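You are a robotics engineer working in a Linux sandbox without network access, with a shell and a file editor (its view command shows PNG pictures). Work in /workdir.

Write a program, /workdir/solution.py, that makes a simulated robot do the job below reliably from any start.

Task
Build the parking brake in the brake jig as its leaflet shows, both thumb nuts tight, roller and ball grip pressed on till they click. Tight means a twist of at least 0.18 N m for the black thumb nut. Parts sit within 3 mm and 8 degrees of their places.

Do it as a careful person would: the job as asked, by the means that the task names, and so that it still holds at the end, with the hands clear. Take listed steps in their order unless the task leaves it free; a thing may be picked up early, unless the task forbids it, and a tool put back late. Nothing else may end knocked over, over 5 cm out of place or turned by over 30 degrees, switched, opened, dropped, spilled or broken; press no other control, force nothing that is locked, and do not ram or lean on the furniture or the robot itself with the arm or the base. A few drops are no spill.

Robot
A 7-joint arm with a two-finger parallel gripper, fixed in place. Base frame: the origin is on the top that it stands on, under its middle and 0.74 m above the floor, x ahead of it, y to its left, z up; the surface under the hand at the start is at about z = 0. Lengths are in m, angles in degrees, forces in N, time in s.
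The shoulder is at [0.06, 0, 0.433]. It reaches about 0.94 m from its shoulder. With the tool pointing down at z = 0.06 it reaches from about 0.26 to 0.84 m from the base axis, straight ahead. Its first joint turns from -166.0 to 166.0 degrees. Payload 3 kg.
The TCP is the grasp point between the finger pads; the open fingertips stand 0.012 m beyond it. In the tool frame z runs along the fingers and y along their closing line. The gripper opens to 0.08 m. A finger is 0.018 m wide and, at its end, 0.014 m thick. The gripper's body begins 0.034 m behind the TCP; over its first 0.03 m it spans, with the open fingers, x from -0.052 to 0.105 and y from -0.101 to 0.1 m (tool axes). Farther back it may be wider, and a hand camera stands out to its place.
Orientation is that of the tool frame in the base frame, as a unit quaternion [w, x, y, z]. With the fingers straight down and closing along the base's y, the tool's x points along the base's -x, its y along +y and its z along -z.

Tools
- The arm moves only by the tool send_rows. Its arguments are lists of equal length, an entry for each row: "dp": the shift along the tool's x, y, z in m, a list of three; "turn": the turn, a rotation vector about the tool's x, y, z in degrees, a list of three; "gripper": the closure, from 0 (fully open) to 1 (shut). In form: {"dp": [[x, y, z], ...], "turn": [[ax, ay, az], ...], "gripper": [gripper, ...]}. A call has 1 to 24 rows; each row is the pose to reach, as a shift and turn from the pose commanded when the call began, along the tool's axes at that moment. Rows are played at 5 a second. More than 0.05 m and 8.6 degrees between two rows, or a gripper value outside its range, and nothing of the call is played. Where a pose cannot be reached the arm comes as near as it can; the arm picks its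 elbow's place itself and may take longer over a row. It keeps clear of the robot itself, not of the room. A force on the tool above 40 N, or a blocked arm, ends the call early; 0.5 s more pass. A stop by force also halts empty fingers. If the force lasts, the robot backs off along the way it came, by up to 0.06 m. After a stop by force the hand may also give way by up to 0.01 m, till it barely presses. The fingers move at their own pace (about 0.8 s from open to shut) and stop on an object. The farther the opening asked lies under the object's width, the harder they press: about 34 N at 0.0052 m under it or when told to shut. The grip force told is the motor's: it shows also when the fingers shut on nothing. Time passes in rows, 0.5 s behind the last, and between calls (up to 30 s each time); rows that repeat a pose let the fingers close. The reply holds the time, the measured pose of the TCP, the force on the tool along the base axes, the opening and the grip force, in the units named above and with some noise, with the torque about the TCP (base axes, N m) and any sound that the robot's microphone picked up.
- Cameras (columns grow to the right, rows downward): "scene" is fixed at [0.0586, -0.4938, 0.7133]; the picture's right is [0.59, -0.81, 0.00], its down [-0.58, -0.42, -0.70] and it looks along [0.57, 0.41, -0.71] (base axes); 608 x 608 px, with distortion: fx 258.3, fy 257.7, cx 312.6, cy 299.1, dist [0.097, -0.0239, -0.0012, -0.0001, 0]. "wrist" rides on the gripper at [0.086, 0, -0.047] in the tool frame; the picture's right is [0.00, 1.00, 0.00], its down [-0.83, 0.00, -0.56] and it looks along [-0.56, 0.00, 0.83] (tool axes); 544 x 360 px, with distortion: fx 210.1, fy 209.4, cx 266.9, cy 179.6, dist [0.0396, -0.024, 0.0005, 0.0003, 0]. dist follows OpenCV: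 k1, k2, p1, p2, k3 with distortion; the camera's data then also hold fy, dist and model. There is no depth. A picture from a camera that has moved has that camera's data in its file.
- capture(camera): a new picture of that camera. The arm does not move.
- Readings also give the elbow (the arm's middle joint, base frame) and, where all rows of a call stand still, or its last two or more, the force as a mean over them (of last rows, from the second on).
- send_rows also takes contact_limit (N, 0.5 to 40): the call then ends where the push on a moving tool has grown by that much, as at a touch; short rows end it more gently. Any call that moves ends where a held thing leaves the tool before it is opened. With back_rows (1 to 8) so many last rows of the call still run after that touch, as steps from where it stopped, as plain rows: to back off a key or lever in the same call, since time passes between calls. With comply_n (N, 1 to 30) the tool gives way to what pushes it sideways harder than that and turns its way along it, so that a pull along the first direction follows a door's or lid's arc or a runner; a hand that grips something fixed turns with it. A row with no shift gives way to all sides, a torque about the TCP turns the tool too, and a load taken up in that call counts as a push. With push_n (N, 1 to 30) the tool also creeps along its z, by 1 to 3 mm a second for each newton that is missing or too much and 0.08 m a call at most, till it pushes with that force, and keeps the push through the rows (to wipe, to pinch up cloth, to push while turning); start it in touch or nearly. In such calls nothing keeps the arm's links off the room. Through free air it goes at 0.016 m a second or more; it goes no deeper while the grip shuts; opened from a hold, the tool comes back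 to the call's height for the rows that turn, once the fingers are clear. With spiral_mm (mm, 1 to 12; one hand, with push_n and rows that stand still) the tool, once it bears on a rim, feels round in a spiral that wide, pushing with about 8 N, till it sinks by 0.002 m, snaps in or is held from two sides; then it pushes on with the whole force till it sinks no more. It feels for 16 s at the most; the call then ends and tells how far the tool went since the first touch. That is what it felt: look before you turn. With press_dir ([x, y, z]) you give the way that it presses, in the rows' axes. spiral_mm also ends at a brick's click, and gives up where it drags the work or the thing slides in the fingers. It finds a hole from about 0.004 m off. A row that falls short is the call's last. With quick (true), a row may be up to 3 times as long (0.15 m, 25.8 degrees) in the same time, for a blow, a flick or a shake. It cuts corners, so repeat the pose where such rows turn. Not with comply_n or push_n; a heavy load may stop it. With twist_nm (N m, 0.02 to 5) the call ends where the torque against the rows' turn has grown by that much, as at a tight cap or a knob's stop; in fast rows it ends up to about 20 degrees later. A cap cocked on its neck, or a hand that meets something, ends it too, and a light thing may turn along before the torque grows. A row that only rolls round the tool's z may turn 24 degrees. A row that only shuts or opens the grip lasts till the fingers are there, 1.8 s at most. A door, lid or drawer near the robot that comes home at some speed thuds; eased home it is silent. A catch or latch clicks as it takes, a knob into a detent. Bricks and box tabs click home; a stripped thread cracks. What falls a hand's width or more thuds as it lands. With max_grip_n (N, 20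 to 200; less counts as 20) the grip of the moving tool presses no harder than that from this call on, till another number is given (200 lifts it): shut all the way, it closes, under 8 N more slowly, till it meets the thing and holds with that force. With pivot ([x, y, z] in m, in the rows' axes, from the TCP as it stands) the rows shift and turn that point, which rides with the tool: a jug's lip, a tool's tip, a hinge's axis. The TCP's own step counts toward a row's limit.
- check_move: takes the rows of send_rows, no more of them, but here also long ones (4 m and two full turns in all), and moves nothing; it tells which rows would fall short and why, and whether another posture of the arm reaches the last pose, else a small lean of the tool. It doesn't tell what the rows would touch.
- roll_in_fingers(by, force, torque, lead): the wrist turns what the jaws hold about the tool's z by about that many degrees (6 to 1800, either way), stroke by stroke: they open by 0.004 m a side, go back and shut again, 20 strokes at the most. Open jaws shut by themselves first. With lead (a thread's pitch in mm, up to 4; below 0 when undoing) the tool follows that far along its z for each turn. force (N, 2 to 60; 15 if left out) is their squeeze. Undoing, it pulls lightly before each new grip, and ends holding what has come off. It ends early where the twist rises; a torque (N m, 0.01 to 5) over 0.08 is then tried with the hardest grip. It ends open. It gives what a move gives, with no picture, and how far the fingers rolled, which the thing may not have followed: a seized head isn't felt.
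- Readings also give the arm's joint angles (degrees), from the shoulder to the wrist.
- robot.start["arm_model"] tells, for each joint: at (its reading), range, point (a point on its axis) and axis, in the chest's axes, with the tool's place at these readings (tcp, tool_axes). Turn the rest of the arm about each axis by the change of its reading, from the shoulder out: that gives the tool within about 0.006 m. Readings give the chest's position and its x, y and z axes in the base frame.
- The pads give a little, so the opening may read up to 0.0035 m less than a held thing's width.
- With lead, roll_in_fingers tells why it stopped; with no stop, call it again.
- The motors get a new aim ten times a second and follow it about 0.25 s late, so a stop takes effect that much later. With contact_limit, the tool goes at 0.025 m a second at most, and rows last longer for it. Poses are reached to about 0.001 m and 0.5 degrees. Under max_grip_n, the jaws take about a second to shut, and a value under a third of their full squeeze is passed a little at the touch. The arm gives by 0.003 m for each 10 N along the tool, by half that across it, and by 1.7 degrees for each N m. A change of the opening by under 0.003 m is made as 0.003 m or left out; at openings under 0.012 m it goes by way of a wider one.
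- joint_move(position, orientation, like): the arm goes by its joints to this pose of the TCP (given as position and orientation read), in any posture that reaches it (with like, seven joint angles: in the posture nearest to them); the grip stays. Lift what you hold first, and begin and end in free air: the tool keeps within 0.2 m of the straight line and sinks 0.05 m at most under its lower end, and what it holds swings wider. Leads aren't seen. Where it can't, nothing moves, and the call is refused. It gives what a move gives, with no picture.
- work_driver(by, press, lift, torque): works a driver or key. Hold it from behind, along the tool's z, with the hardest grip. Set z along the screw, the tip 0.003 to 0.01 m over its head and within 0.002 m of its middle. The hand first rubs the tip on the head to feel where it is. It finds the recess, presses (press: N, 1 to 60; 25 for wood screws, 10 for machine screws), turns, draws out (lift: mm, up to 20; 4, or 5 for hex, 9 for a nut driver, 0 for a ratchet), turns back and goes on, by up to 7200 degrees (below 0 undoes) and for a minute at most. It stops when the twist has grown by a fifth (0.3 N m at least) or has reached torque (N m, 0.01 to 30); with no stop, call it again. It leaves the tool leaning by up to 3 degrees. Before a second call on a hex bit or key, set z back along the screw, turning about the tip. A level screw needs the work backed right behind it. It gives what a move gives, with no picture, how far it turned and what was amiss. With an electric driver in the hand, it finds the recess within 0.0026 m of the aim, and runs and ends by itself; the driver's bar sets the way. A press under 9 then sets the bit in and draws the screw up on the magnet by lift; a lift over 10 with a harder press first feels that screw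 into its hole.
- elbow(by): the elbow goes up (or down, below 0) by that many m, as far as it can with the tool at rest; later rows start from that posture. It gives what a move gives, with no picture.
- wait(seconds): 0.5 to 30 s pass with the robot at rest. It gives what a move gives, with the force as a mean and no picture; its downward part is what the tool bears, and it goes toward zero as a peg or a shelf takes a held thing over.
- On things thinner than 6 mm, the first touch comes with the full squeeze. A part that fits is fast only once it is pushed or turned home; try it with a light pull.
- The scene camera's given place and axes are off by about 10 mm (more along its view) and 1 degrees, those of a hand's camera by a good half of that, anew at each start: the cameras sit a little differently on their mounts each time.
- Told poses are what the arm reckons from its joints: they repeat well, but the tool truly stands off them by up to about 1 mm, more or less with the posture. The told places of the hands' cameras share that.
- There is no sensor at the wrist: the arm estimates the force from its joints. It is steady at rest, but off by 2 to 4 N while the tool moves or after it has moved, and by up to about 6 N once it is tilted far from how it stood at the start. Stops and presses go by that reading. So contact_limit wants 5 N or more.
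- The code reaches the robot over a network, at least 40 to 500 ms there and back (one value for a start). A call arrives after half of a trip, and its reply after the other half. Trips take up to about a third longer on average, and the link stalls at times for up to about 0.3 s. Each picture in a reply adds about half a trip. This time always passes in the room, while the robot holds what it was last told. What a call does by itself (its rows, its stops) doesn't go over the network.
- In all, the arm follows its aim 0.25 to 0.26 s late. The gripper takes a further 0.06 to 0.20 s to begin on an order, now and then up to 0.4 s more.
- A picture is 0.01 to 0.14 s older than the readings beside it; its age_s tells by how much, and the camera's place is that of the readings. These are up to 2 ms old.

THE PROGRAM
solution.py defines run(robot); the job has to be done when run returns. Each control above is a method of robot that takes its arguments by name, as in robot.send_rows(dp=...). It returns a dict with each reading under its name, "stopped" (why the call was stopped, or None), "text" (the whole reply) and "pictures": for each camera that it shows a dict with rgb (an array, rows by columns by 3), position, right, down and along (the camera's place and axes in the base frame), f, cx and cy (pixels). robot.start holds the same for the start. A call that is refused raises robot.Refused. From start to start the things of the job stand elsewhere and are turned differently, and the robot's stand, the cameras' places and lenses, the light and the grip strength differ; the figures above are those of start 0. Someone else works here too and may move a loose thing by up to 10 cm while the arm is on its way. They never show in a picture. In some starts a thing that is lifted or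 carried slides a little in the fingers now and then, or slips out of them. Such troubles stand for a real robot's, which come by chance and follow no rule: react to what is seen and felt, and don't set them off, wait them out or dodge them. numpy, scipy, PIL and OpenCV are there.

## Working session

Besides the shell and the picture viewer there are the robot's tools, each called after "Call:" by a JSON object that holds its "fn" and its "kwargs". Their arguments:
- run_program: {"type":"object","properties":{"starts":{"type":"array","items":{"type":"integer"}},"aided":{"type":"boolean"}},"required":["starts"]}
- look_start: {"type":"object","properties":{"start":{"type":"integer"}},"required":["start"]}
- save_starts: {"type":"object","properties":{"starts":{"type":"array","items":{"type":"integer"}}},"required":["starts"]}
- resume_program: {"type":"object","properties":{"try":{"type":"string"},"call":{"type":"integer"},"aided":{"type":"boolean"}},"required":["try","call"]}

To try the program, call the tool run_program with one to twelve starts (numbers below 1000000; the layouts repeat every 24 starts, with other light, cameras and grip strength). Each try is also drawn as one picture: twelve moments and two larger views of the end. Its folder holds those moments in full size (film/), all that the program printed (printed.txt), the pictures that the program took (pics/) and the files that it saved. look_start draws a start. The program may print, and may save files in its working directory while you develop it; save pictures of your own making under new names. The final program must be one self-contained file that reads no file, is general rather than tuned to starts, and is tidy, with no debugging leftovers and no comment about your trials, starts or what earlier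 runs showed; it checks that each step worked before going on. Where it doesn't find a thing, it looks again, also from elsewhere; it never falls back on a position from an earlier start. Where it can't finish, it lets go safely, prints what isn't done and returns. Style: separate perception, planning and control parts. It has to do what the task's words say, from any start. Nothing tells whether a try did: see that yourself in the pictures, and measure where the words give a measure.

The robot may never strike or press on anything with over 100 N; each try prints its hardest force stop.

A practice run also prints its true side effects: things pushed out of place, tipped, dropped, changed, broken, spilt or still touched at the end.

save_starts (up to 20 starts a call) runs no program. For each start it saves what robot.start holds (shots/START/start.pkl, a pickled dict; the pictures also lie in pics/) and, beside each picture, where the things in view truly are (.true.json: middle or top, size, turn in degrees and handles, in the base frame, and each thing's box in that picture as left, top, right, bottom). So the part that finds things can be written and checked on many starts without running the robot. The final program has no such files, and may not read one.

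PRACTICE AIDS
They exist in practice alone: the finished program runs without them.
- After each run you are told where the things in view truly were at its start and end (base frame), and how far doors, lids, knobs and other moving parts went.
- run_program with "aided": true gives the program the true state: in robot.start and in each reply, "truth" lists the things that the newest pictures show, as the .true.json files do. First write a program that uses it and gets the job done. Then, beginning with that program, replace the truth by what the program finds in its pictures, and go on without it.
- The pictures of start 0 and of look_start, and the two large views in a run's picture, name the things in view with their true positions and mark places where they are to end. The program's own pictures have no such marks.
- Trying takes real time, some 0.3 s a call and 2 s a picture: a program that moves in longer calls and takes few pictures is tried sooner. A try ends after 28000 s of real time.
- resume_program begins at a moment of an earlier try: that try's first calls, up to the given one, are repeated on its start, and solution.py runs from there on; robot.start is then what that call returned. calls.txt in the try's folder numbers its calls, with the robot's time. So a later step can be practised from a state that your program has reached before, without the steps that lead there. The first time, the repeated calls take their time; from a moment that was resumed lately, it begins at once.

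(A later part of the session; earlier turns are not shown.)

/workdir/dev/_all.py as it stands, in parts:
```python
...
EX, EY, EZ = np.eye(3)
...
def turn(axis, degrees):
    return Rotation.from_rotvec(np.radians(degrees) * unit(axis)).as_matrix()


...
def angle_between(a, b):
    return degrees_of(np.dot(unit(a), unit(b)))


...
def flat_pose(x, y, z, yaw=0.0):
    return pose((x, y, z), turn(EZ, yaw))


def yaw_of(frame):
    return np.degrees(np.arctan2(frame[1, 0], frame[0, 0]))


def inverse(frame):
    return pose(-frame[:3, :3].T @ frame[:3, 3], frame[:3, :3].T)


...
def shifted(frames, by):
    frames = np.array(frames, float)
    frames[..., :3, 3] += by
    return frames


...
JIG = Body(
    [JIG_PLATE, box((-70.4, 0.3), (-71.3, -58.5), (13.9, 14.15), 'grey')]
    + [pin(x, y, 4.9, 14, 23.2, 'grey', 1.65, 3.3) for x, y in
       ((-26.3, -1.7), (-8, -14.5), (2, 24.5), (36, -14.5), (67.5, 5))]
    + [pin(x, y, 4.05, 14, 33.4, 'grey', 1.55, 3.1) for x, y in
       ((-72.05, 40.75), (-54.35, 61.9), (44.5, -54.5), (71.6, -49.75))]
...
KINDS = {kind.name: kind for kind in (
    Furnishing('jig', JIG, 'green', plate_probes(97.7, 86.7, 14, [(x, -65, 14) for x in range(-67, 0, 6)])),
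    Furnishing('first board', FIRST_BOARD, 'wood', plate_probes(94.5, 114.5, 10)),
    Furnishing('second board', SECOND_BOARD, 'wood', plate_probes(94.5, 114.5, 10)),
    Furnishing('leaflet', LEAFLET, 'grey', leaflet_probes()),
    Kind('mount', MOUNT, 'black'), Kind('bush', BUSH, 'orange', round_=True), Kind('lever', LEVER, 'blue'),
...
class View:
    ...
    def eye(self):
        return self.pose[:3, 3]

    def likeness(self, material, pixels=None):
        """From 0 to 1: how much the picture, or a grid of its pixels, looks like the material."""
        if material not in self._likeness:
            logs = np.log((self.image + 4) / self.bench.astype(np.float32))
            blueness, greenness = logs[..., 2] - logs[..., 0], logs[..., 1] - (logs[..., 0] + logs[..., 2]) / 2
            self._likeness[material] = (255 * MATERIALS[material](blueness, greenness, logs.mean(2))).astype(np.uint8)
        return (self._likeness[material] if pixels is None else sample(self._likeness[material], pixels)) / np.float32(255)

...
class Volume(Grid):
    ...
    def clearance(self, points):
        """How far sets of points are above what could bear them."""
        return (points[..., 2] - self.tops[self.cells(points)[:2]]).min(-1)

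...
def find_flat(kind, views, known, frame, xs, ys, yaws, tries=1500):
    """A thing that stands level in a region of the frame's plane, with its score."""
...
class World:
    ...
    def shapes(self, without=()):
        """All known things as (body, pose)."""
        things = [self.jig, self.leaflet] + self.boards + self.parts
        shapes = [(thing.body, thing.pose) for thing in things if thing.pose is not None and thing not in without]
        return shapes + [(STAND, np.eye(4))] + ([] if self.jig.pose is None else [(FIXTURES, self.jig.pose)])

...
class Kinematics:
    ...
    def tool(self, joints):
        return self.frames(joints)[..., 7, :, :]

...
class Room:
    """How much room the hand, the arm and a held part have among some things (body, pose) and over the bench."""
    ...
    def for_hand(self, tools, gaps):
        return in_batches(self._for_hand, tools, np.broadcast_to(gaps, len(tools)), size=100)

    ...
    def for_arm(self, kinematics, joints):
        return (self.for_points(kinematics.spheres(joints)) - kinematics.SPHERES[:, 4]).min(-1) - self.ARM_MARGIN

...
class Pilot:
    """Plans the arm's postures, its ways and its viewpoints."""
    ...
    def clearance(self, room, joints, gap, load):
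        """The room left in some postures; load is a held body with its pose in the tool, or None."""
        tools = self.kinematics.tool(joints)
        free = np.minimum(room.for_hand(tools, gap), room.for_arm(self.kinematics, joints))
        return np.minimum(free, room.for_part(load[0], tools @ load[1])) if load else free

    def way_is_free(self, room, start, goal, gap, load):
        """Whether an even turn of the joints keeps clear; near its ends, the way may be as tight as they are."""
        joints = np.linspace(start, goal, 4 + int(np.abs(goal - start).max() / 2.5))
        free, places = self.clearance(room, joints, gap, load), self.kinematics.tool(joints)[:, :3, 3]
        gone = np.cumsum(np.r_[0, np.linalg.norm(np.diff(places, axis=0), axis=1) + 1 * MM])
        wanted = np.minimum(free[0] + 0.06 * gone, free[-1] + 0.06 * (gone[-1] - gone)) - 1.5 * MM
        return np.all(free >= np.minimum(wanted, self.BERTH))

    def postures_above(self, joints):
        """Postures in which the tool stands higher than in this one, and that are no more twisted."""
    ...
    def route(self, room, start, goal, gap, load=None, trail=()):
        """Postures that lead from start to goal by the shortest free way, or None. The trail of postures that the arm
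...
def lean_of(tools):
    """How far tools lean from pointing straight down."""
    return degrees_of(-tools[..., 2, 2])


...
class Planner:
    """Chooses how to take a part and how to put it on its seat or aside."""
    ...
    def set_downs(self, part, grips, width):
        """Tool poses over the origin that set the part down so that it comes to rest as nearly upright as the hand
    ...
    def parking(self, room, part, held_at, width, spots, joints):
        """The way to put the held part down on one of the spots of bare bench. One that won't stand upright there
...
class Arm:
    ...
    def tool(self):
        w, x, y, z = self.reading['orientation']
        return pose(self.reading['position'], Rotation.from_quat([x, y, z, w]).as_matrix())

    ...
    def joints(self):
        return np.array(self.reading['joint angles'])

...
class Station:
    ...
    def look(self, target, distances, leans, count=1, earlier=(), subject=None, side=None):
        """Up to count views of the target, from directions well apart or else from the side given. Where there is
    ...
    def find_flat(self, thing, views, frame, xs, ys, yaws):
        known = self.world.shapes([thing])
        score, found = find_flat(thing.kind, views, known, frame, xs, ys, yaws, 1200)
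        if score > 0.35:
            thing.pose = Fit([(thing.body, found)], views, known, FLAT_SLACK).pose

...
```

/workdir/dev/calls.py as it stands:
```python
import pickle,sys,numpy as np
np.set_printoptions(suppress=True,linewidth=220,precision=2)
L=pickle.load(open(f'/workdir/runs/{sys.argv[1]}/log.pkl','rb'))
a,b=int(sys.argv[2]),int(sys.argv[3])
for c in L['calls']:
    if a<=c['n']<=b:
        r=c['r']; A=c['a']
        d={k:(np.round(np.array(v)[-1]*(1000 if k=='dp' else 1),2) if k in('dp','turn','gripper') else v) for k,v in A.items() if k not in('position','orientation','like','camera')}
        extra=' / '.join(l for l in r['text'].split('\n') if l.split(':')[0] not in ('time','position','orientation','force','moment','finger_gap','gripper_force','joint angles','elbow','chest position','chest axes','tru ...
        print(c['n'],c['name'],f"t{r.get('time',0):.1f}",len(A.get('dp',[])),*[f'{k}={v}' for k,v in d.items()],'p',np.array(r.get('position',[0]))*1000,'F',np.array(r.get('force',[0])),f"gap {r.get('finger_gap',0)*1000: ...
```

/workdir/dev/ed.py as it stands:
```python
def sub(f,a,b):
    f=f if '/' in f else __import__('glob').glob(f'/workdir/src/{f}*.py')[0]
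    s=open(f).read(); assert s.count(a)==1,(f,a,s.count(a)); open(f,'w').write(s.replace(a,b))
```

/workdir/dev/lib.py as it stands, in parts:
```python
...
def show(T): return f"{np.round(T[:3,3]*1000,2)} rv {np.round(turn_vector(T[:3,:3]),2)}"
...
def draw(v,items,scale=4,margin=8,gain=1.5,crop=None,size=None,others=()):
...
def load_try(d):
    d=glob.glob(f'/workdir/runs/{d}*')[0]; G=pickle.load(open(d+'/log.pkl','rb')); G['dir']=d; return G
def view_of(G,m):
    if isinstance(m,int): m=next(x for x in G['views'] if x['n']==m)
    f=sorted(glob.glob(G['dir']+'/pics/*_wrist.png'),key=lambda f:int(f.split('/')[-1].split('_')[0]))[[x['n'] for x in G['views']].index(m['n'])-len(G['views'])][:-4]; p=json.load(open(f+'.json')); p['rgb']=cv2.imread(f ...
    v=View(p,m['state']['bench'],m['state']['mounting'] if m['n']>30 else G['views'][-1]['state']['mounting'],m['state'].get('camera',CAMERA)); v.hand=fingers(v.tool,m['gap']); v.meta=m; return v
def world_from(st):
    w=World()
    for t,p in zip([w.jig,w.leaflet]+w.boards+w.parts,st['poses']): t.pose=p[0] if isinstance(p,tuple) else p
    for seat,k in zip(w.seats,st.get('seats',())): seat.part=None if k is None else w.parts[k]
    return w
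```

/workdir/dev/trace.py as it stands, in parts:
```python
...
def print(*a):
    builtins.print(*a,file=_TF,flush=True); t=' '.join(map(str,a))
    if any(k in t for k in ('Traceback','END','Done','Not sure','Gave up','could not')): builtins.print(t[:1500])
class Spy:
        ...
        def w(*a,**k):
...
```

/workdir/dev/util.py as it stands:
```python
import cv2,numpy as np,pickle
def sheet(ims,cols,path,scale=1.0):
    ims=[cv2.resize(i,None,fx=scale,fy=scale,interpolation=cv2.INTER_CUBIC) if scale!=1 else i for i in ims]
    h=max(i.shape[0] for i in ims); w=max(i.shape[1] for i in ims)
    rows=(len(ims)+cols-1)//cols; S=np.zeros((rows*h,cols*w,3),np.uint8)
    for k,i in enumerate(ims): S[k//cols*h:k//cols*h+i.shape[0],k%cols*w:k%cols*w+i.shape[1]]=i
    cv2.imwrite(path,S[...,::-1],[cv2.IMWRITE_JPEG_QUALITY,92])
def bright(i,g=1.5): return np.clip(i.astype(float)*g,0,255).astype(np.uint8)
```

```bash
cd /workdir/dev; cat > tmp_b.py <<'EOF'
from lib import *
G=load_try('030_start242'); J=G['views'][-1]['state']['poses'][0]
v=view_of(G,3); v.pose=v.told
kind=KINDS['jig']
sc,F=find_flat(kind,[v],(),flat_pose(0,0,0,13),(0.15,0.75),(-0.5,0.5),(-180,180),25000); print(sc,show(F),show(J))
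sc,F2=find_flat(kind,[v],(),J,(-.03,.03),(-.03,.03),(-10,10),2000); print(sc,show(F2))
L=(v.likeness('green')*255).astype(np.uint8); im=np.dstack([L]*3)
a=draw(v,[(JIG,F)],crop=(110,110,270,250),scale=4); b=draw(v,[(JIG,F2)],crop=(110,110,270,250),scale=4)
c=cv2.resize(im[110:250,110:270],None,fx=4,fy=4)
cv2.imwrite('v/a.png',np.hstack([a,b,c])[...,::-1]); print(G['views'][0]['state']['bench'])
EOF
python3 tmp_b.py
```

```text
0.48714018 [515.25 -69.49   0.  ] rv [  0.     0.   133.72] [498.78 -94.76   0.03] rv [  0.01  -0.03 -44.89]
0.6666404 [494.79 -92.15   0.02] rv [  0.01  -0.04 -44.39]
[ 95.35 106.23 110.65]
```

View /workdir/dev/v/a.png

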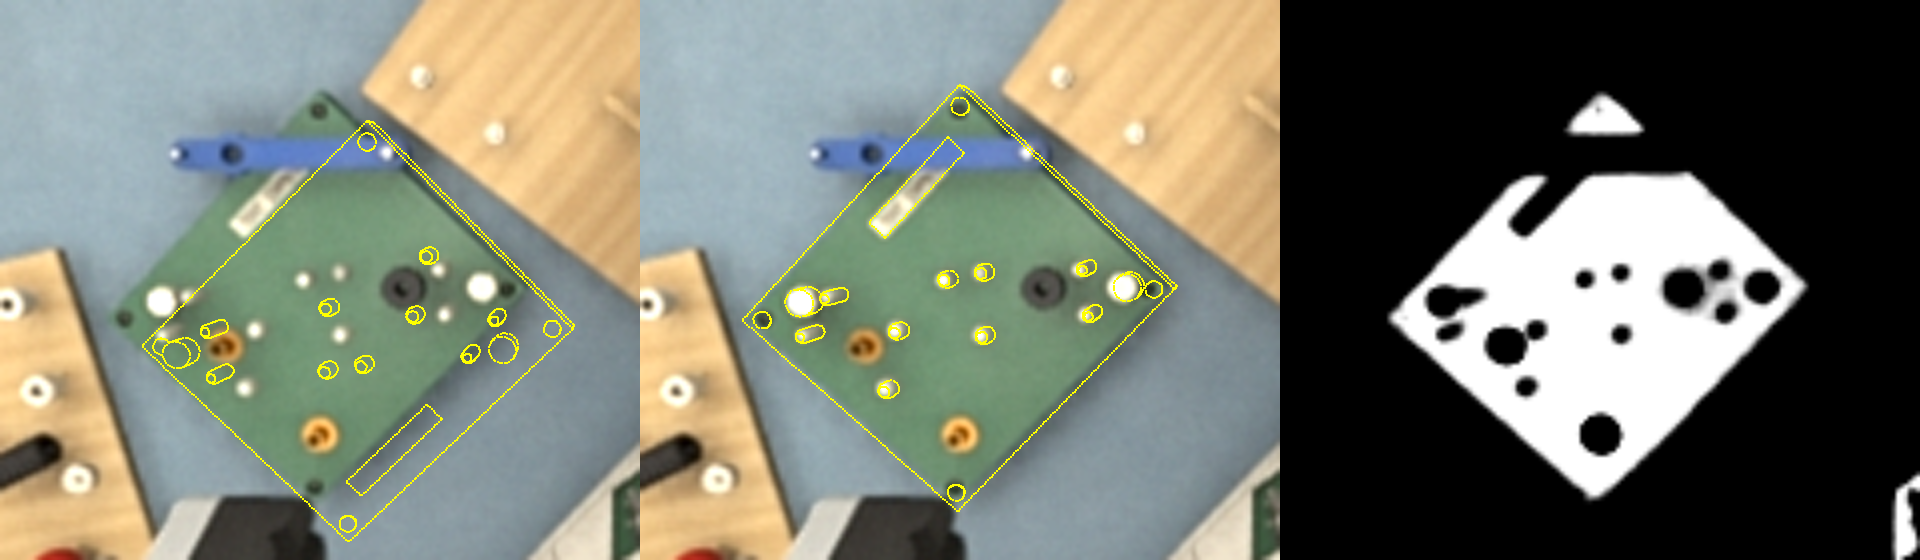

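```bash
cd /workdir/dev; cat > tmp_e.py <<'EOF'
from ed import sub
sub('f1', """        world = self.world
        for bearing in (13, -25, 50, -60, 90):
            views = self.look(turn(EZ, bearing) @ (0.43, 0, 0), (0.52,), (0, 8, -8))
            score, frame = find_flat(world.jig.kind, views, (), flat_pose(0, 0, 0, bearing), (0.15, 0.75), (-0.5, 0.5),
                                     (-180, 180), 25000) if views else (0, None)
            if score > 0.45:
""", """        world, self.mounting = self.world, np.eye(4)
        for bearing in (13, -25, 50, -60, 90):
            views = self.look(turn(EZ, bearing) @ (0.43, 0, 0), (0.52,), (0, 8, -8))
            score, frame = 0, flat_pose(0, 0, 0, bearing)
            for region in (((0.15, 0.75), (-0.5, 0.5)), ((-0.05, 0.05), (-0.05, 0.05))) if views else ():
                score, frame = find_flat(world.jig.kind, views, (), frame, *region, (-180, 180), 25000)
            if score > 0.45:
""")
EOF
python3 tmp_e.py; cat > tmp_a.py <<'EOF'
from lib import *
kind=KINDS['jig']
for d in sorted(glob.glob('/workdir/runs/02[0-9]_start*'))+sorted(glob.glob('/workdir/runs/030_start*')):
    try: G=load_try(d.split('/')[-1]); J=G['views'][-1]['state']['poses'][0]
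    except Exception as e: continue
    if G['views'][0]['n']>10: continue
    v=view_of(G,G['views'][0]); v.pose=v.told; F=flat_pose(0,0,0,13); o=[]
    for region in (((0.15, 0.75), (-0.5, 0.5)), ((-0.05, 0.05), (-0.05, 0.05))):
        sc,F=find_flat(kind,[v],(),F,*region,(-180,180),25000); o.append(round(float(sc),2))
    alt=max(find_flat(kind,[v],(),F@flat_pose(0,0,0,y),(-.04,.04),(-.04,.04),(-20,20),3000)[0] for y in (90,180,270))
    print(d[-8:],o,f'{alt:.2f}',((F-J)[:2,3]*1000).round(),round(yaw_of(inverse(J)@F),1),end=' | ')
EOF
OMP_NUM_THREADS=1 python3 tmp_a.py; cat p8.py | head -30
```

```text
start101 [0.77, 0.78] 0.53 [5. 1.] 0.3 | start102 [0.76, 0.76] 0.50 [-3.  2.] 1.9 | start103 [0.75, 0.75] 0.51 [ 5. -1.] -1.8 | start104 [0.7, 0.7] 0.46 [ 5. -0.] 0.1 | start105 [0.77, 0.77] 0.52 [-1. -7.] -1.4 | start107 [0.71, 0.72] 0.52 [1. 2.] 0.1 | _start99 [0.77, 0.77] 0.52 [-7.  3.] 1.6 | start111 [0.66, 0.66] 0.49 [-3. -2.] 0.4 | start113 [0.76, 0.77] 0.54 [ 9. -3.] -1.2 | start115 [0.63, 0.64] 0.42 [ -8. -11.] 0.3 | start119 [0.74, 0.75] 0.50 [-11.  -5.] -0.2 | start127 [0.77, 0.77] 0.54 [-7. -7.] -0.6 | start129 [0.77, 0.77] 0.53 [-1. -4.] -1.5 | start130 [0.77, 0.77] 0.53 [1. 7.] 0.4 | start109 [0.77, 0.77] 0.53 [2. 7.] 1.7 | start110 [0.74, 0.74] 0.50 [ 4. -7.] 1.1 | start120 [0.77, 0.77] 0.52 [-2. -5.] -0.5 | start121 [0.78, 0.77] 0.53 [ 4. -3.] -0.0 | start122 [0.71, 0.69] 0.52 [-5.  8.] -2.3 | start124 [0.76, 0.76] 0.52 [-7.  1.] 0.4 | start125 [0.76, 0.77] 0.52 [ 3. -8.] 0.2 | start112 [0.75, 0.75] 0.53 [6. 7.] 0.5 | start114 [0.74, 0.74] 0.58 [-2.  0.] 1.8 | start116 [0.74, 0.75] 0.50 [-10.  -4.] -0.7 | start117 [0.79, 0.79] 0.54 [-5.  3.] 0.7 | start118 [0.78, 0.78] 0.55 [-3. -2.] 0.5 | start139 [0.78, 0.78] 0.53 [-3. -5.] 0.1 | start151 [0.77, 0.77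] 0.53 [-4.  2.] -1.1 | start240 [0.72, 0.72] 0.48 [3. 2.] -0.2 | start241 [0.78, 0.78] 0.54 [ 4. -3.] 0.3 | start243 [0.79, 0.79] 0.55 [-0. -3.] 1.6 | start244 [0.79, 0.79] 0.54 [ 7. -1.] 1.8 | start246 [0.77, 0.77] 0.53 [13. -3.] -0.4 | start247 [0.76, 0.76] 0.52 [-0.  5.] -1.4 | start248 [0.72, 0.72] 0.48 [-0.  7.] 0.3 | start249 [0.77, 0.77] 0.53 [-2. -2.] -0.7 | start250 [0.77, 0.78] 0.53 [ 4. 11.] -0.2 | start251 [0.7, 0.7] 0.51 [ 4. -2.] 0.9 | start252 [0.75, 0.75] 0.50 [-2. -3.] 0.7 | start255 [0.66, 0.66] 0.48 [ 4. -6.] -0.9 | start256 [0.78, 0.78] 0.60 [-9.  0.] -1.2 | start257 [0.77, 0.77] 0.54 [-5. 10.] 0.7 | start242 [0.49, 0.66] 0.49 [-5.  3.] 0.3 | start245 [0.77, 0.77] 0.52 [2. 7.] 0.4 | start253 [0.77, 0.77] 0.53 [1. 3.] -0.1 | start254 [0.77, 0.77] 0.53 [1. 4.] 0.9 | start258 [0.74, 0.74] 0.59 [ 4. -1.] 0.9 | start259 [0.77, 0.77] 0.53 [ 2. 11.] 0.5 | start260 [0.75, 0.75] 0.50 [-2.  0.] -0.5 | """p8.py stages count [chain] : planner on simulated drops"""
from p1 import *
from drop import stage
DR=pickle.load(open('drops.pkl','rb')); WS=[24+s for s in (2,5,7,11,12,13,3,9)]
def case(k,i):
    s=WS[i%len(WS)]; w=world_of(s)
    for p in w.parts: p.pose=None
    for seat in w.seats[:k]:
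        p=next(p for p in w.parts if p.name==seat.name and p not in w.assembly()); p.pose,seat.part=seat.pose,p
    seat=w.seats[k]; p=next(p for p in w.parts if p.name==seat.name and p not in w.assembly()); p.pose=w.jig.pose@DR[k][i]
    p.pose=max(p.pose@np.array(p.kind.flips),key=lambda F:F[2,2])
    return s,w,seat,p
if __name__=='__main__':
  PL=None
  for k in map(int,sys.argv[1].split(',')):
    res=[]; t0=time.time()
    for i in eval(sys.argv[2]):
        s,w,seat,p=case(k,i)
        if np.any(np.abs(apply(DR[k][i],p.body.centre)[:2])>(.125,.115)): continue
        st=pickle.load(open(f'/workdir/shots/{s%24}/start.pkl','rb')); pilot=Pilot(st); PL=PL or Planner(pilot); PL.pilot=pilot
        tilt=angle_between(p.pose[:3,2],EZ); t1=time.time(); r=PL.taking(w,p,seat if tilt<.5 or not p.kind.round else None,np.array(st['joint angles']))
        res.append(f"{i}:t{tilt:.0f}:"+(f"{'P'*r.pinch}{r.reach.cost:.0f}{'w'*(len(r.way_out)-1)}" if r else 'NO')+(f'({time.time()-t1:.0f}s)' if time.time()-t1>8 else ''))
    print(k,seat.name,sum('NO' in x for x in res),'/',len(res),' '.join(res),f'{time.time()-t0:.0f}s',flush=True)
```

```bash
cd /workdir/dev; cat > tmp_c.py <<'EOF'
from lib import *
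G=load_try('030_start254'); st=G['states'][1372]; w=world_from(st)
start=pickle.load(open(sorted(glob.glob('/workdir/shots/*/start.pkl'))[0],'rb'))
pl=Planner(Pilot(start)); P=pl.pilot
part=w.parts[st['held']]; q=np.array([c for c in G['calls'] if c['n']<=1372][-1]['r']['joint angles']); print(q,len(st['spots']))
room=Room(w.shapes([part])); load=(part.body,st['held_at'])
print('clear',P.clearance(room,q[None],st['width'],load), room.for_arm(P.kinematics,q[None]), room.for_hand(P.kinematics.tool(q[None]),st['width']))
print(show(inverse(w.jig.pose)@P.kinematics.tool(q)))
f=P.route
def rt(*a,**k):
    r=f(*a,**k); print('route',r is not None,a[2].round()); return r
P.route=rt
f2=pl.reach
def rc(*a,**k):
    r=f2(*a,**k); print('reach',r is not None,end=' '); return r
pl.reach=rc
print(pl.parking(room,part,st['held_at'],st['width'],st['spots'],q))
for p in P.postures_above(q): print(p.round(),P.clearance(room,p[None],st['width'],load),P.way_is_free(room,q,p,st['width'],load))
EOF
OMP_NUM_THREADS=1 python3 tmp_c.py | cut -c1-200 | (head -12; tail -14)
```

```text
[  33.4   49.9   16.1   94.5  -33.8   66.9 -197.6] 1159
clear [0.03] [0.12] [0.03]
[ 68.72 106.52 102.14] rv [114.26 106.9  -31.26]
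reach True route True [ 78.  71. -48. 147.  12.  -9. -81.]
<_all.Reach object at 0x7ffbbbfd06e0>
[  32.   42.   18.  102.  -33.   67. -198.] [0.03] True
[  29.   33.   20.  109.  -31.   69. -198.] [0.03] True
[  27.   19.   23.  117.  -26.   73. -202.] [0.03] True
[  33.   42.   16.   94.  -34.   67. -198.] [0.03] True
[  42.    5.    0.  145.    0.   30. -198.] [0.03] True
[  42.  -20.    0.  140.    0.   60. -198.] [0.03] True
[  42.  -25.    0.  158.    0.   47. -198.] [0.03] True
```

```bash
cd /workdir/dev; sed -i 's/^room=Room/pl.tried=[(part,np.eye(4)),(part,G["states"][1360]["poses"][4+st["held"]])]\nroom=Room/' tmp_c.py; cat >> tmp_c.py <<'EOF'
c,T=pl.set_downs(part,inverse(st['held_at'])[None],st['width']); print(c,show(T[0]),lean_of(T[0]),angle_between((T[0]@st['held_at'])[:3,2],EZ), room.for_hand(shifted(T,st['spots'][600]),st['width']+pl.LET_GO))
EOF
OMP_NUM_THREADS=1 python3 tmp_c.py | cut -c1-200 | (head -12; tail -14); python3 calls.py 030_start254 1366 1380 100
```

```text
[  33.4   49.9   16.1   94.5  -33.8   66.9 -197.6] 1159
clear [0.03] [0.12] [0.03]
[ 68.72 106.52 102.14] rv [114.26 106.9  -31.26]
reach True route True [ 78.  71. -48. 147.  12.  -9. -81.]
<_all.Reach object at 0x7f13446c46e0>
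[  32.   42.   18.  102.  -33.   67. -198.] [0.03] True
[  29.   33.   20.  109.  -31.   69. -198.] [0.03] True
[  27.   19.   23.  117.  -26.   73. -202.] [0.03] True
[  33.   42.   16.   94.  -34.   67. -198.] [0.03] True
[  42.    5.    0.  145.    0.   30. -198.] [0.03] True
[  42.  -20.    0.  140.    0.   60. -198.] [0.03] True
[  42.  -25.    0.  158.    0.   47. -198.] [0.03] True
1366 send_rows t3056.1 11 dp=[ 7.48 -0.17 13.  ] turn=[-0.02 -0.   -0.03] gripper=0.57 contact_limit=7 p [490.1 391.9  17.7] F [-1.9  0.5  1.2] gap 34.9 gf 0.1 
1367 send_rows t3057.5 1 dp=[0. 0. 0.] turn=[0. 0. 0.] gripper=1.0 p [490.1 392.   17.7] F [-1.8  0.6  1.5] gap 25.0 gf 43.0 mean force: [-1.87, 0.55, 1.34]
1368 send_rows t3061.2 14 dp=[-27.79  -0.34 -47.46] turn=[-0.  0. -0.] gripper=1.0 contact_limit=20 p [490.1 391.8  72.3] F [-1.3 -0.1  0.9] gap 25.0 gf 43.1 
1369 wait t3062.6 0 seconds=0.5 p [490.  391.9  72.1] F [-1.2 -0.2  0.9] gap 25.0 gf 42.9 mean force: [-1.3, -0.17, 0.95]
1370 capture t0.0 0 p [0] F [0] gap 0.0 gf 0 
1371 wait t3070.3 0 seconds=0.5 p [490.  391.9  72.1] F [-1.4 -0.2  1. ] gap 25.0 gf 43.2 mean force: [-1.32, -0.19, 0.99]
1372 send_rows t3072.8 8 dp=[-15.16  -0.18 -25.88] turn=[0. 0. 0.] gripper=1.0 contact_limit=15 p [489.9 391.8 102.8] F [-2.6  0.6 -0.5] gap 25.0 gf 42.8 
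1373 wait t3079.4 0 seconds=0.5 p [489.9 392.  102.7] F [-2.6  0.4 -0.5] gap 25.0 gf 42.6 mean force: [-2.69, 0.46, -0.54]
1374 send_rows t3081.9 8 dp=[-15.16  -0.18 -25.88] turn=[0. 0. 0.] gripper=1.0 contact_limit=15 p [489.9 392.1 132.3] F [-3.6 -0.4 -0.4] gap 25.0 gf 43.1 
1375 wait t3088.5 0 seconds=0.5 p [490.  392.3 132.4] F [-3.5 -0.4 -0.4] gap 25.0 gf 43.0 mean force: [-3.55, -0.33, -0.42]
1376 wait t3095.1 0 seconds=0.5 p [490.  392.3 132.4] F [-3.5 -0.3 -0.4] gap 25.0 gf 42.8 mean force: [-3.52, -0.32, -0.43]
1377 wait t3101.3 0 seconds=0.5 p [490.  392.3 132.4] F [-3.5 -0.3 -0.4] gap 25.0 gf 43.5 mean force: [-3.49, -0.31, -0.41]
1378 wait t3107.5 0 seconds=0.5 p [490.  392.3 132.4] F [-3.5 -0.3 -0.4] gap 25.0 gf 43.1 mean force: [-3.52, -0.29, -0.39]
1379 wait t3113.9 0 seconds=0.5 p [490.  392.3 132.4] F [-3.5 -0.3 -0.4] gap 25.0 gf 43.2 mean force: [-3.49, -0.3, -0.41]
1380 wait t3120.3 0 seconds=0.5 p [490.  392.3 132.4] F [-3.4 -0.4 -0.4] gap 25.0 gf 42.4 mean force: [-3.44, -0.33, -0.4]
```

```bash
cd /workdir/dev; sed -i "s#start=pickle.load.*#start=pickle.load(open('/workdir/shots/14/start.pkl','rb'))#; /^for p in P.postures_above/d" tmp_c.py; OMP_NUM_THREADS=1 python3 tmp_c.py 2>&1 | cut -c1-600 | tail; cat ../src/d1_kinematics.py
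```

```text
[  33.4   49.9   16.1   94.5  -33.8   66.9 -197.6] 1159
clear [0.03] [0.12] [0.03]
[ 68.72 106.72 102.24] rv [114.26 106.9  -31.26]
reach True route True [ 78.  71. -48. 147.  12.  -9. -81.]
<_all.Reach object at 0x7fe96b5c86e0>
[23.3] [ 0.    0.   15.91] rv [163.14   0.    76.07] 50.0 100.01003341994941 [0.]


# ======================================================================================================================
# Planning: the arm's kinematics
# ======================================================================================================================

class Kinematics:
    """The seven-joint arm. Joint angles are those of the readings."""
    LINKS = ((0, 0.0, 0), (0, 0, -90), (0, 0.316, 90), (0.0825, 0, 90), (-0.0825, 0.384, -90), (0, 0, 90),
             (0.088, 0, 90))
    SIGNS = np.array([1, 1, 1, -1, 1, -1, 1])
    ZEROS = np.array([0, 0, 0, 0, 0, 180, 45])
    TOOL = flat_pose(0, 0, 0.2072, 135)
    POSTURE_WEIGHTS = np.array([0.05, 0, 0.8, 0, 0.6, 0, 0.02])
    # Spheres (link, x, y, z, radius) round the elbow, the forearm and the wrist.
    SPHERES = np.array([
        (3, 0, 0, 0.05, 0.06), (3, 0, 0, -0.05, 0.06), (3, -0.08, 0.08, 0, 0.06), (4, 0, 0, -0.23, 0.058),
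        (4, 0, 0.045, -0.18, 0.045), (4, 0, 0.08, -0.12, 0.035), (4, 0, 0.085, -0.06, 0.038), (4, 0, 0.08, 0, 0.052),
        (4, 0, 0.03, 0, 0.052), (5, 0, 0, 0.005, 0.052), (5, 0.088, 0.04, 0, 0.048), (5, 0.088, -0.015, 0, 0.048),
        (6, 0, 0, 0.075, 0.046), (6, 0.035, 0.035, 0.083, 0.026), (6, 0.05, 0.05, 0.083, 0.022)])

    def __init__(self, start):
        model = start['arm_model']
        self.shoulder = np.array(start['chest position']) + model['point'][0]
        self.low, self.high = np.array(model['range']).T

    def frames(self, joints):
        """The frames of the seven links and of the tool, for one or many sets of joint angles."""
        angles = np.radians(np.asarray(joints) * self.SIGNS + self.ZEROS)
        frame, frames = pose(self.shoulder), []
        for k, (reach, rise, twist) in enumerate(self.LINKS):
            spin = np.zeros(angles.shape[:-1] + (4, 4))
            spin[..., 0, 0] = spin[..., 1, 1] = np.cos(angles[..., k])
            spin[..., 1, 0] = np.sin(angles[..., k])
            spin[..., 0, 1] = -spin[..., 1, 0]
            spin[..., 2, 2], spin[..., 3, 3], spin[..., 2, 3] = 1, 1, rise
            c, s = np.cos(np.radians(twist)), np.sin(np.radians(twist))
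            frame = frame @ np.array([[1, 0, 0, reach], [0, c, -s, 0], [0, s, c, 0], [0, 0, 0, 1]]) @ spin
            frames.append(frame)
        return np.stack(frames + [frame @ self.TOOL], -3)

    def tool(self, joints):
        return self.frames(joints)[..., 7, :, :]

    def spheres(self, joints):
        frames = self.frames(joints)[..., self.SPHERES[:, 0].astype(int), :, :]
        return np.einsum('...ij,...j->...i', frames[..., :3, :3], self.SPHERES[:, 1:4]) + frames[..., :3, 3]

    def awkwardness(self, joints):
        """How far postures are from an upright elbow and a straight wrist, and how near to a joint's end."""
        room = np.minimum(joints - self.low, self.high - joints)
        cost = (np.sum(self.POSTURE_WEIGHTS * (joints / 60) ** 2, -1) + np.sum(np.maximum(0, 1 - room / 14) ** 2, -1) * 1.5
                + np.maximum(0, 1 - joints[..., 3] / 50) ** 2 * 4)
        return np.where(room.min(-1) > 2.5, cost, np.inf)

    def is_easy(self, joints, fold=161):
        """Whether the arm is neither folded up nor twisted."""
        return (joints[..., 3] < fold) & (np.abs(joints[..., 2]) < 45) & (np.abs(joints[..., 4]) < 95)

    def solve(self, tools, wrists):
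        """For each tool pose and each of its angles of the last joint, the four postures (not numbers if none)."""
        def spun(axis, angles):
            return Rotation.from_rotvec(np.nan_to_num(angles).reshape(-1, 1) * axis).as_matrix().reshape(angles.shape + (3, 3))

        def times(rotations, vectors):
            return np.einsum('...ij,...j->...i', rotations, vectors)

        upper, fore = -0.0825 - 0.316j, -0.0825 + 0.384j
        q7 = np.radians(wrists + self.ZEROS[6])[..., None]
        sixth = (tools[:, :3, :3] @ self.TOOL[:3, :3].T)[:, None, None] @ spun(-EZ, q7) @ turn(EX, -90)
        flange = tools[:, :3, 3] - self.TOOL[2, 3] * tools[:, :3, 2]
        back = times(sixth.swapaxes(-1, -2), (self.shoulder - flange)[:, None, None]) + 0.088 * EX
        with np.errstate(invalid='ignore'):
            bend = np.arccos((abs(upper) ** 2 + abs(fore) ** 2 - np.sum(back ** 2, -1)) / (2 * abs(upper * fore)))
            q4 = bend + np.angle(upper) - np.angle(fore)
            chord = upper * np.exp(-1j * q4) - fore
            rise = np.arcsin(chord.imag / np.hypot(back[..., 0], back[..., 1]))
        q6 = np.concatenate([rise, np.pi - rise], -1) - np.arctan2(back[..., 1], back[..., 0])
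        back = times(spun(EZ, q6), back) * np.sign(chord.real)[..., None]
        q5 = np.arctan2(back[..., 2], back[..., 0])
        third = sixth @ spun(-EZ, q6) @ spun(-EY, q5) @ spun(-EZ, q4) @ turn(EX, -90)
        q1, q3 = np.arctan2(third[..., 1, 2], third[..., 0, 2]), np.arctan2(third[..., 2, 1], -third[..., 2, 0])
        q2 = np.arccos(np.clip(third[..., 2, 2], -1, 1))
        angles = np.concatenate([np.stack(np.broadcast_arrays(q1 + half, sign * q2, q3 + half, q4, q5, q6, q7), -1)
                                 for half, sign in ((0, 1), (np.pi, -1))], -2)
        joints, middle = (np.degrees(angles) - self.ZEROS) * self.SIGNS, (self.low + self.high) / 2
        return ((joints - middle + 180) % 360 - 180 + middle).reshape(len(tools), -1, 7)

    def solve_near(self, tool, joints, spread):
        """The easy posture for a tool pose that is nearest to the joint angles, or None."""
        postures = self.solve(tool[None], joints[6] + np.linspace(-spread, spread, 41)[None])[0]
        costs = np.nan_to_num(np.sum((postures - joints) ** 2, 1), nan=np.inf) / (30 * spread) + self.awkwardness(postures)
        return postures[costs.argmin()] if costs.min() < np.inf else None
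```

```bash
cd /workdir/dev; cat >> tmp_c.py <<'EOF'
f3=pl.rate
def r3(room,tools,gaps):
    c,j=f3(room,tools,gaps); print('rate',len(c),(c<np.inf).sum(),np.sort(c)[:5],np.percentile(room.for_hand(tools,gaps),[0,50,100])*1000); return c,j
pl.rate=r3
pl.parking(room,part,st['held_at'],st['width'],st['spots'],q)
print(show(st['held_at']), T[0][:3,:3])
print(np.array(start['chest position']),start['arm_model']['point'][0]); print([c for c in G['calls'] if c['n']<=1372][-1]['r']['chest position'])
EOF
OMP_NUM_THREADS=1 python3 tmp_c.py 2>&1 | cut -c1-600 | tail -9
```

```text
[23.3] [ 0.    0.   15.91] rv [163.14   0.    76.07] 50.0 100.01003341994941 [0.]
rate 300 277 [1.23 1.23 1.23 1.23 1.23] [1.3 1.3 1.3]
rate 300 275 [1.23 1.23 1.23 1.23 1.23] [5.39 5.39 5.39]
reach True route True [ 78.  71. -48. 147.  12.  -9. -81.]
[ 0.99 -0.33  1.18] rv [ 40.84   8.22 152.46] [[ 0.64  0.    0.77]
 [ 0.   -1.    0.  ]
 [ 0.77  0.   -0.64]]
[-0.   -0.    0.43] [0.06, 0.0, 0.0]
[-0.0002, 0.0002, 0.4331]
```

```bash
cd /workdir/dev; cat >> tmp_c.py <<'EOF'
pl.rate=f3; P.route=f
r=pl.parking(room,part,st['held_at'],st['width'],st['spots'],q)
cs=[c for c in G['calls'] if c['n']<=1372]
trail=[np.array(next(b for b in cs[:k][::-1] if 'joint angles' in b['r'])['r']['joint angles']) for k,c in enumerate(cs) if c['name']=='joint_move' and k>10][-4:]
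n=[0]; g=P.way_is_free
def wf(*a): n[0]+=1; return g(*a)
P.way_is_free=wf
for tr in ((),trail):
    n[0]=0; t=time.time(); print(P.route(room,q,r.joints,0.025,load,tr),n,time.time()-t)
print(P.clearance(room,r.joints[None],0.025,load))
EOF
OMP_NUM_THREADS=1 python3 tmp_c.py 2>&1 | cut -c1-600 | tail -3
```

```text
reach True [array([  28.88,    5.  ,    0.  ,  145.  ,    0.  ,   30.  , -139.42]), array([ 77.74,  61.64, -59.89, 144.61,   6.45,  -1.08, -91.  ]), array([ 78.04,  71.38, -47.56, 146.73,  11.53,  -8.71, -81.25])] [60] 2.3583478927612305
None [71] 2.6738126277923584
[0.03]
```

```bash
cd /workdir; sed -n 345,416p runs/030_start245/trace.txt | cut -c1-200; sed -n 416,700p runs/030_start245/trace.txt | grep -v "recover\|build_in\|find_again" | cut -c1-100 | sort | uniq -c | sort -rn | head -8
```

```text
  #1162 t2383 cpu281 put_aside 
    #1165 in hand share 0.71 moved [-0.03  0.01  0.04] rv[-0.  0. -0.] gap 16.6
#1170 t2400 cpu282 build_in shoe arm
    obstacle link {}
    saw link score 0.62/0.55 [ 49. -19.  28.] err[ 0.39 -0.2   0.86] tilt 52/128
  #1179 t2414 cpu282 take link
    grip PINCH lean 27 ways 2 1 w 9.1 cost 9.0 q[-43.  22.  -0. 157.   2.  29. -89.]
    sight [0.52 0.07 0.  ] err[ 0.91 -0.14  0.87] tilt 52/128
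    #1189 in hand share 0.36 moved [-0.02  0.63 -0.15] rv[0.1 0.  0.2] gap 6.6
  #1189 t2441 cpu290 put_aside 
    #1194 in hand share 0.69 moved [ 0.05 -0.61  2.25] rv[6.1 1.7 1.6] gap 6.2
    #1196 send_rows {'contact_limit': 7} p[172.2 325.5  23.4] F[ 2.   0.9 -1.1] M[-0.26  0.12 -0.03] gap6.2 turn: [150.0, -290.0] / stopped in row 10: touch's line, as far along as the tool got
#1198 t2462 cpu293 build_in shoe arm
    saw shoe arm score 0.62/0.49 [ 290. -330.   23.] err[0.45 0.11 0.  ] tilt 0/0
  #1209 t2481 cpu293 take shoe arm shoe arm
    grip lean 0 ways 1 1 w 18.0 cost 1.5 q[-96.  30.  -0. 148.   1.   2. -97.]
    sight [-0.62  0.04  0.15] err[-0.16  0.15  0.15] tilt 0/0
    #1220 in hand share 0.38 moved [ 0.07  0.34 -1.26] rv[ 0.  -0.7 -0.2] gap 17.3
  #1220 t2505 cpu295 put_on shoe arm
    #1224 in hand share 0.41 moved [ 0.13 -0.25  0.08] rv[-0.1  0.   0.2] gap 17.3
      view off [ 0.25 -0.74  0.75] rv[-0.17  0.05 -0.08] mount[0.06 0.99]-0.5 lever[-0.39 -0.07]0.2
    #1227 in hand share 0.42 moved [ 0.12 -0.1  -0.05] rv[-0.2  0.   0.2] gap 17.3
      view off [ 0.   -0.34  0.74] rv[-0.2   0.03 -0.07] mount[0.23 1.04]-0.2 lever[-0.16 -0.17]0.0
    #1229 send_rows {'contact_limit': 7} p[ 260.9 -173.8   47.7] F[ 0.5 -0.3  0. ] M[-0.16 -0.09 -0.07] gap17.3 turn: [220.0, -210.0] / stopped in row 24: touch's line, as far along as the tool got
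    slide_on True off [-0.25 -0.13  0.93] F[2.4 0.2 6. ]
      view off [ 0.14  0.69 -0.08] rv[-0.    0.13  0.08] mount[0.75 0.05]1.5 lever[-1.12  0.13]0.3
      sits shoe arm True share 0.65 shown 2.8 [ 0.3  -0.3  -0.14] rv[-0.5 -0.1  0.6]
    built shoe arm [ 0.26 -0.22 -0.  ] rv[-0.  -0.   0.7] err[-0.05 -0.21  0.06] tilt 0/0
#1243 t2543 cpu296 build_in link
    saw link score 0.55/0.55 [-449. -111.    7.] err[-0.32 -0.13 -0.56] tilt 89/90
  #1255 t2568 cpu297 take link link
    grip lean 31 ways 2 2 w 62.6 cost 16.7 q[  92.   30.   -9.  145.  -22.   34. -192.]
    sight [ 0.65 -0.67  0.15] err[ 0.32 -0.8  -0.41] tilt 89/90
    #1268 in hand share 0.61 moved [ 0.04  0.08 -0.4 ] rv[-0.1  0.1  0. ] gap 61.4
  #1268 t2594 cpu298 put_on link
  #1268 t2594 cpu298 put_aside 
    #1270 joint_move {} p[126.8 304.4 146.2] F[1.1 0.4 0.3] M[-0.11 -0.07 -0.12] gap19.8 heard: thud / stopped: the held thing left the tool; the commanded pose is now the measured one
Trying again: a part slipped out of the fingers.
#1270 t2602 cpu300 recover 
  #1271 t2603 cpu300 find_again link
    saw link score 0.69/0.64 [-392. -169.    3.] err[-0.19  0.32 -0.6 ] tilt 0/180
#1294 t2642 cpu304 build_in link
    saw link score 0.80/0.79 [-392. -169.    3.] err[-0.46  0.42 -0.6 ] tilt 0/180
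  #1303 t2658 cpu304 take link link
    grip PINCH lean 10 ways 2 2 w 62.2 cost 4.0 q[  65.   24.    8.  164.   -8.    2. -154.]
    sight [-0.16 -0.17 -0.02] err[-0.62  0.25 -0.62] tilt 0/180
    #1315 in hand share 0.69 moved [-0.02 -0.12 -0.41] rv[ 0.1 -0.1 -0. ] gap 61.0
  #1315 t2686 cpu308 put_on link
  #1315 t2686 cpu308 put_aside 
    #1319 in hand share 0.66 moved [-0.01 -0.03  0.15] rv[-0.  0.  0.] gap 61.0
    #1321 send_rows {'contact_limit': 7} p[174.3 390.2  14.5] F[ 2.3 -0.3 -0.2] M[-0.16  0.13 -0.01] gap61.0 turn: [250.0, -230.0] / stopped in row 10: touch's line, as far along as the tool got
#1323 t2704 cpu309 build_in link
    saw link score 0.55/0.55 [-509. -110.    3.] err[-0.26  0.48 -0.6 ] tilt 0/180
  #1336 t2727 cpu310 take link link
    grip lean 0 ways 1 1 w 16.0 cost 2.5 q[  82.   28.   -0.  156.   -1.   -4. -119.]
    sight [-0.19 -0.09  0.1 ] err[-0.45  0.39 -0.5 ] tilt 0/180
    #1348 in hand share 0.42 moved [-0.08 -0.13 -1.23] rv[ 0.   0.1 -0. ] gap 14.6
  #1348 t2751 cpu311 put_on link
  #1348 t2751 cpu311 put_aside 
    #1351 in hand share 0.48 moved [-0.07  0.02  0.12] rv[-0.  0. -0.] gap 14.6
    #1353 send_rows {'contact_limit': 7} p[161.  382.   13.5] F[ 2.2 -0.3  1.2] M[-0.09  0.12  0.04] gap14.6 turn: [320.0, -140.0] / stopped in row 10: touch's line, as far along as the tool got
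#1355 t2766 cpu312 build_in link
    MISSED link score 0.00/0.00  err[ -0.3    0.97 -53.47] tilt 0/179
  #1355 t2766 cpu313 find_again link
    MISSED link score 0.00/0.00  
Trying again: the link was not found.
#1355 t2766 cpu348 recover 
#1357 t2800 cpu348 build_in link
  #1357 t2800 cpu348 find_again link
    MISSED link score 0.00/0.00  
Trying again: the link was not found.
#1357 t2800 cpu378 recover 
      3     grip lean 0 ways 1 1 w 17.8 cost 2.4 q[ 95.  30.   0. 148.  -1.   2. -63.]
      2     grip lean 0 ways 1 1 w 17.8 cost 2.4 q[ 96.  29.  -0. 149.   0.   1. -70.]
      1 Trying again: a part slipped out of the fingers.
      1 Gave up: too many tries failed. Not done: collar, cover, thumb nut, thumb nut, roller, ball grip.
      1 END cpu 487 MB 415
      1 END 2283 t 4609.0
      1   #2275 t4586 cpu484 put_aside 
      1   #2275 t4586 cpu483 put_on collar
```

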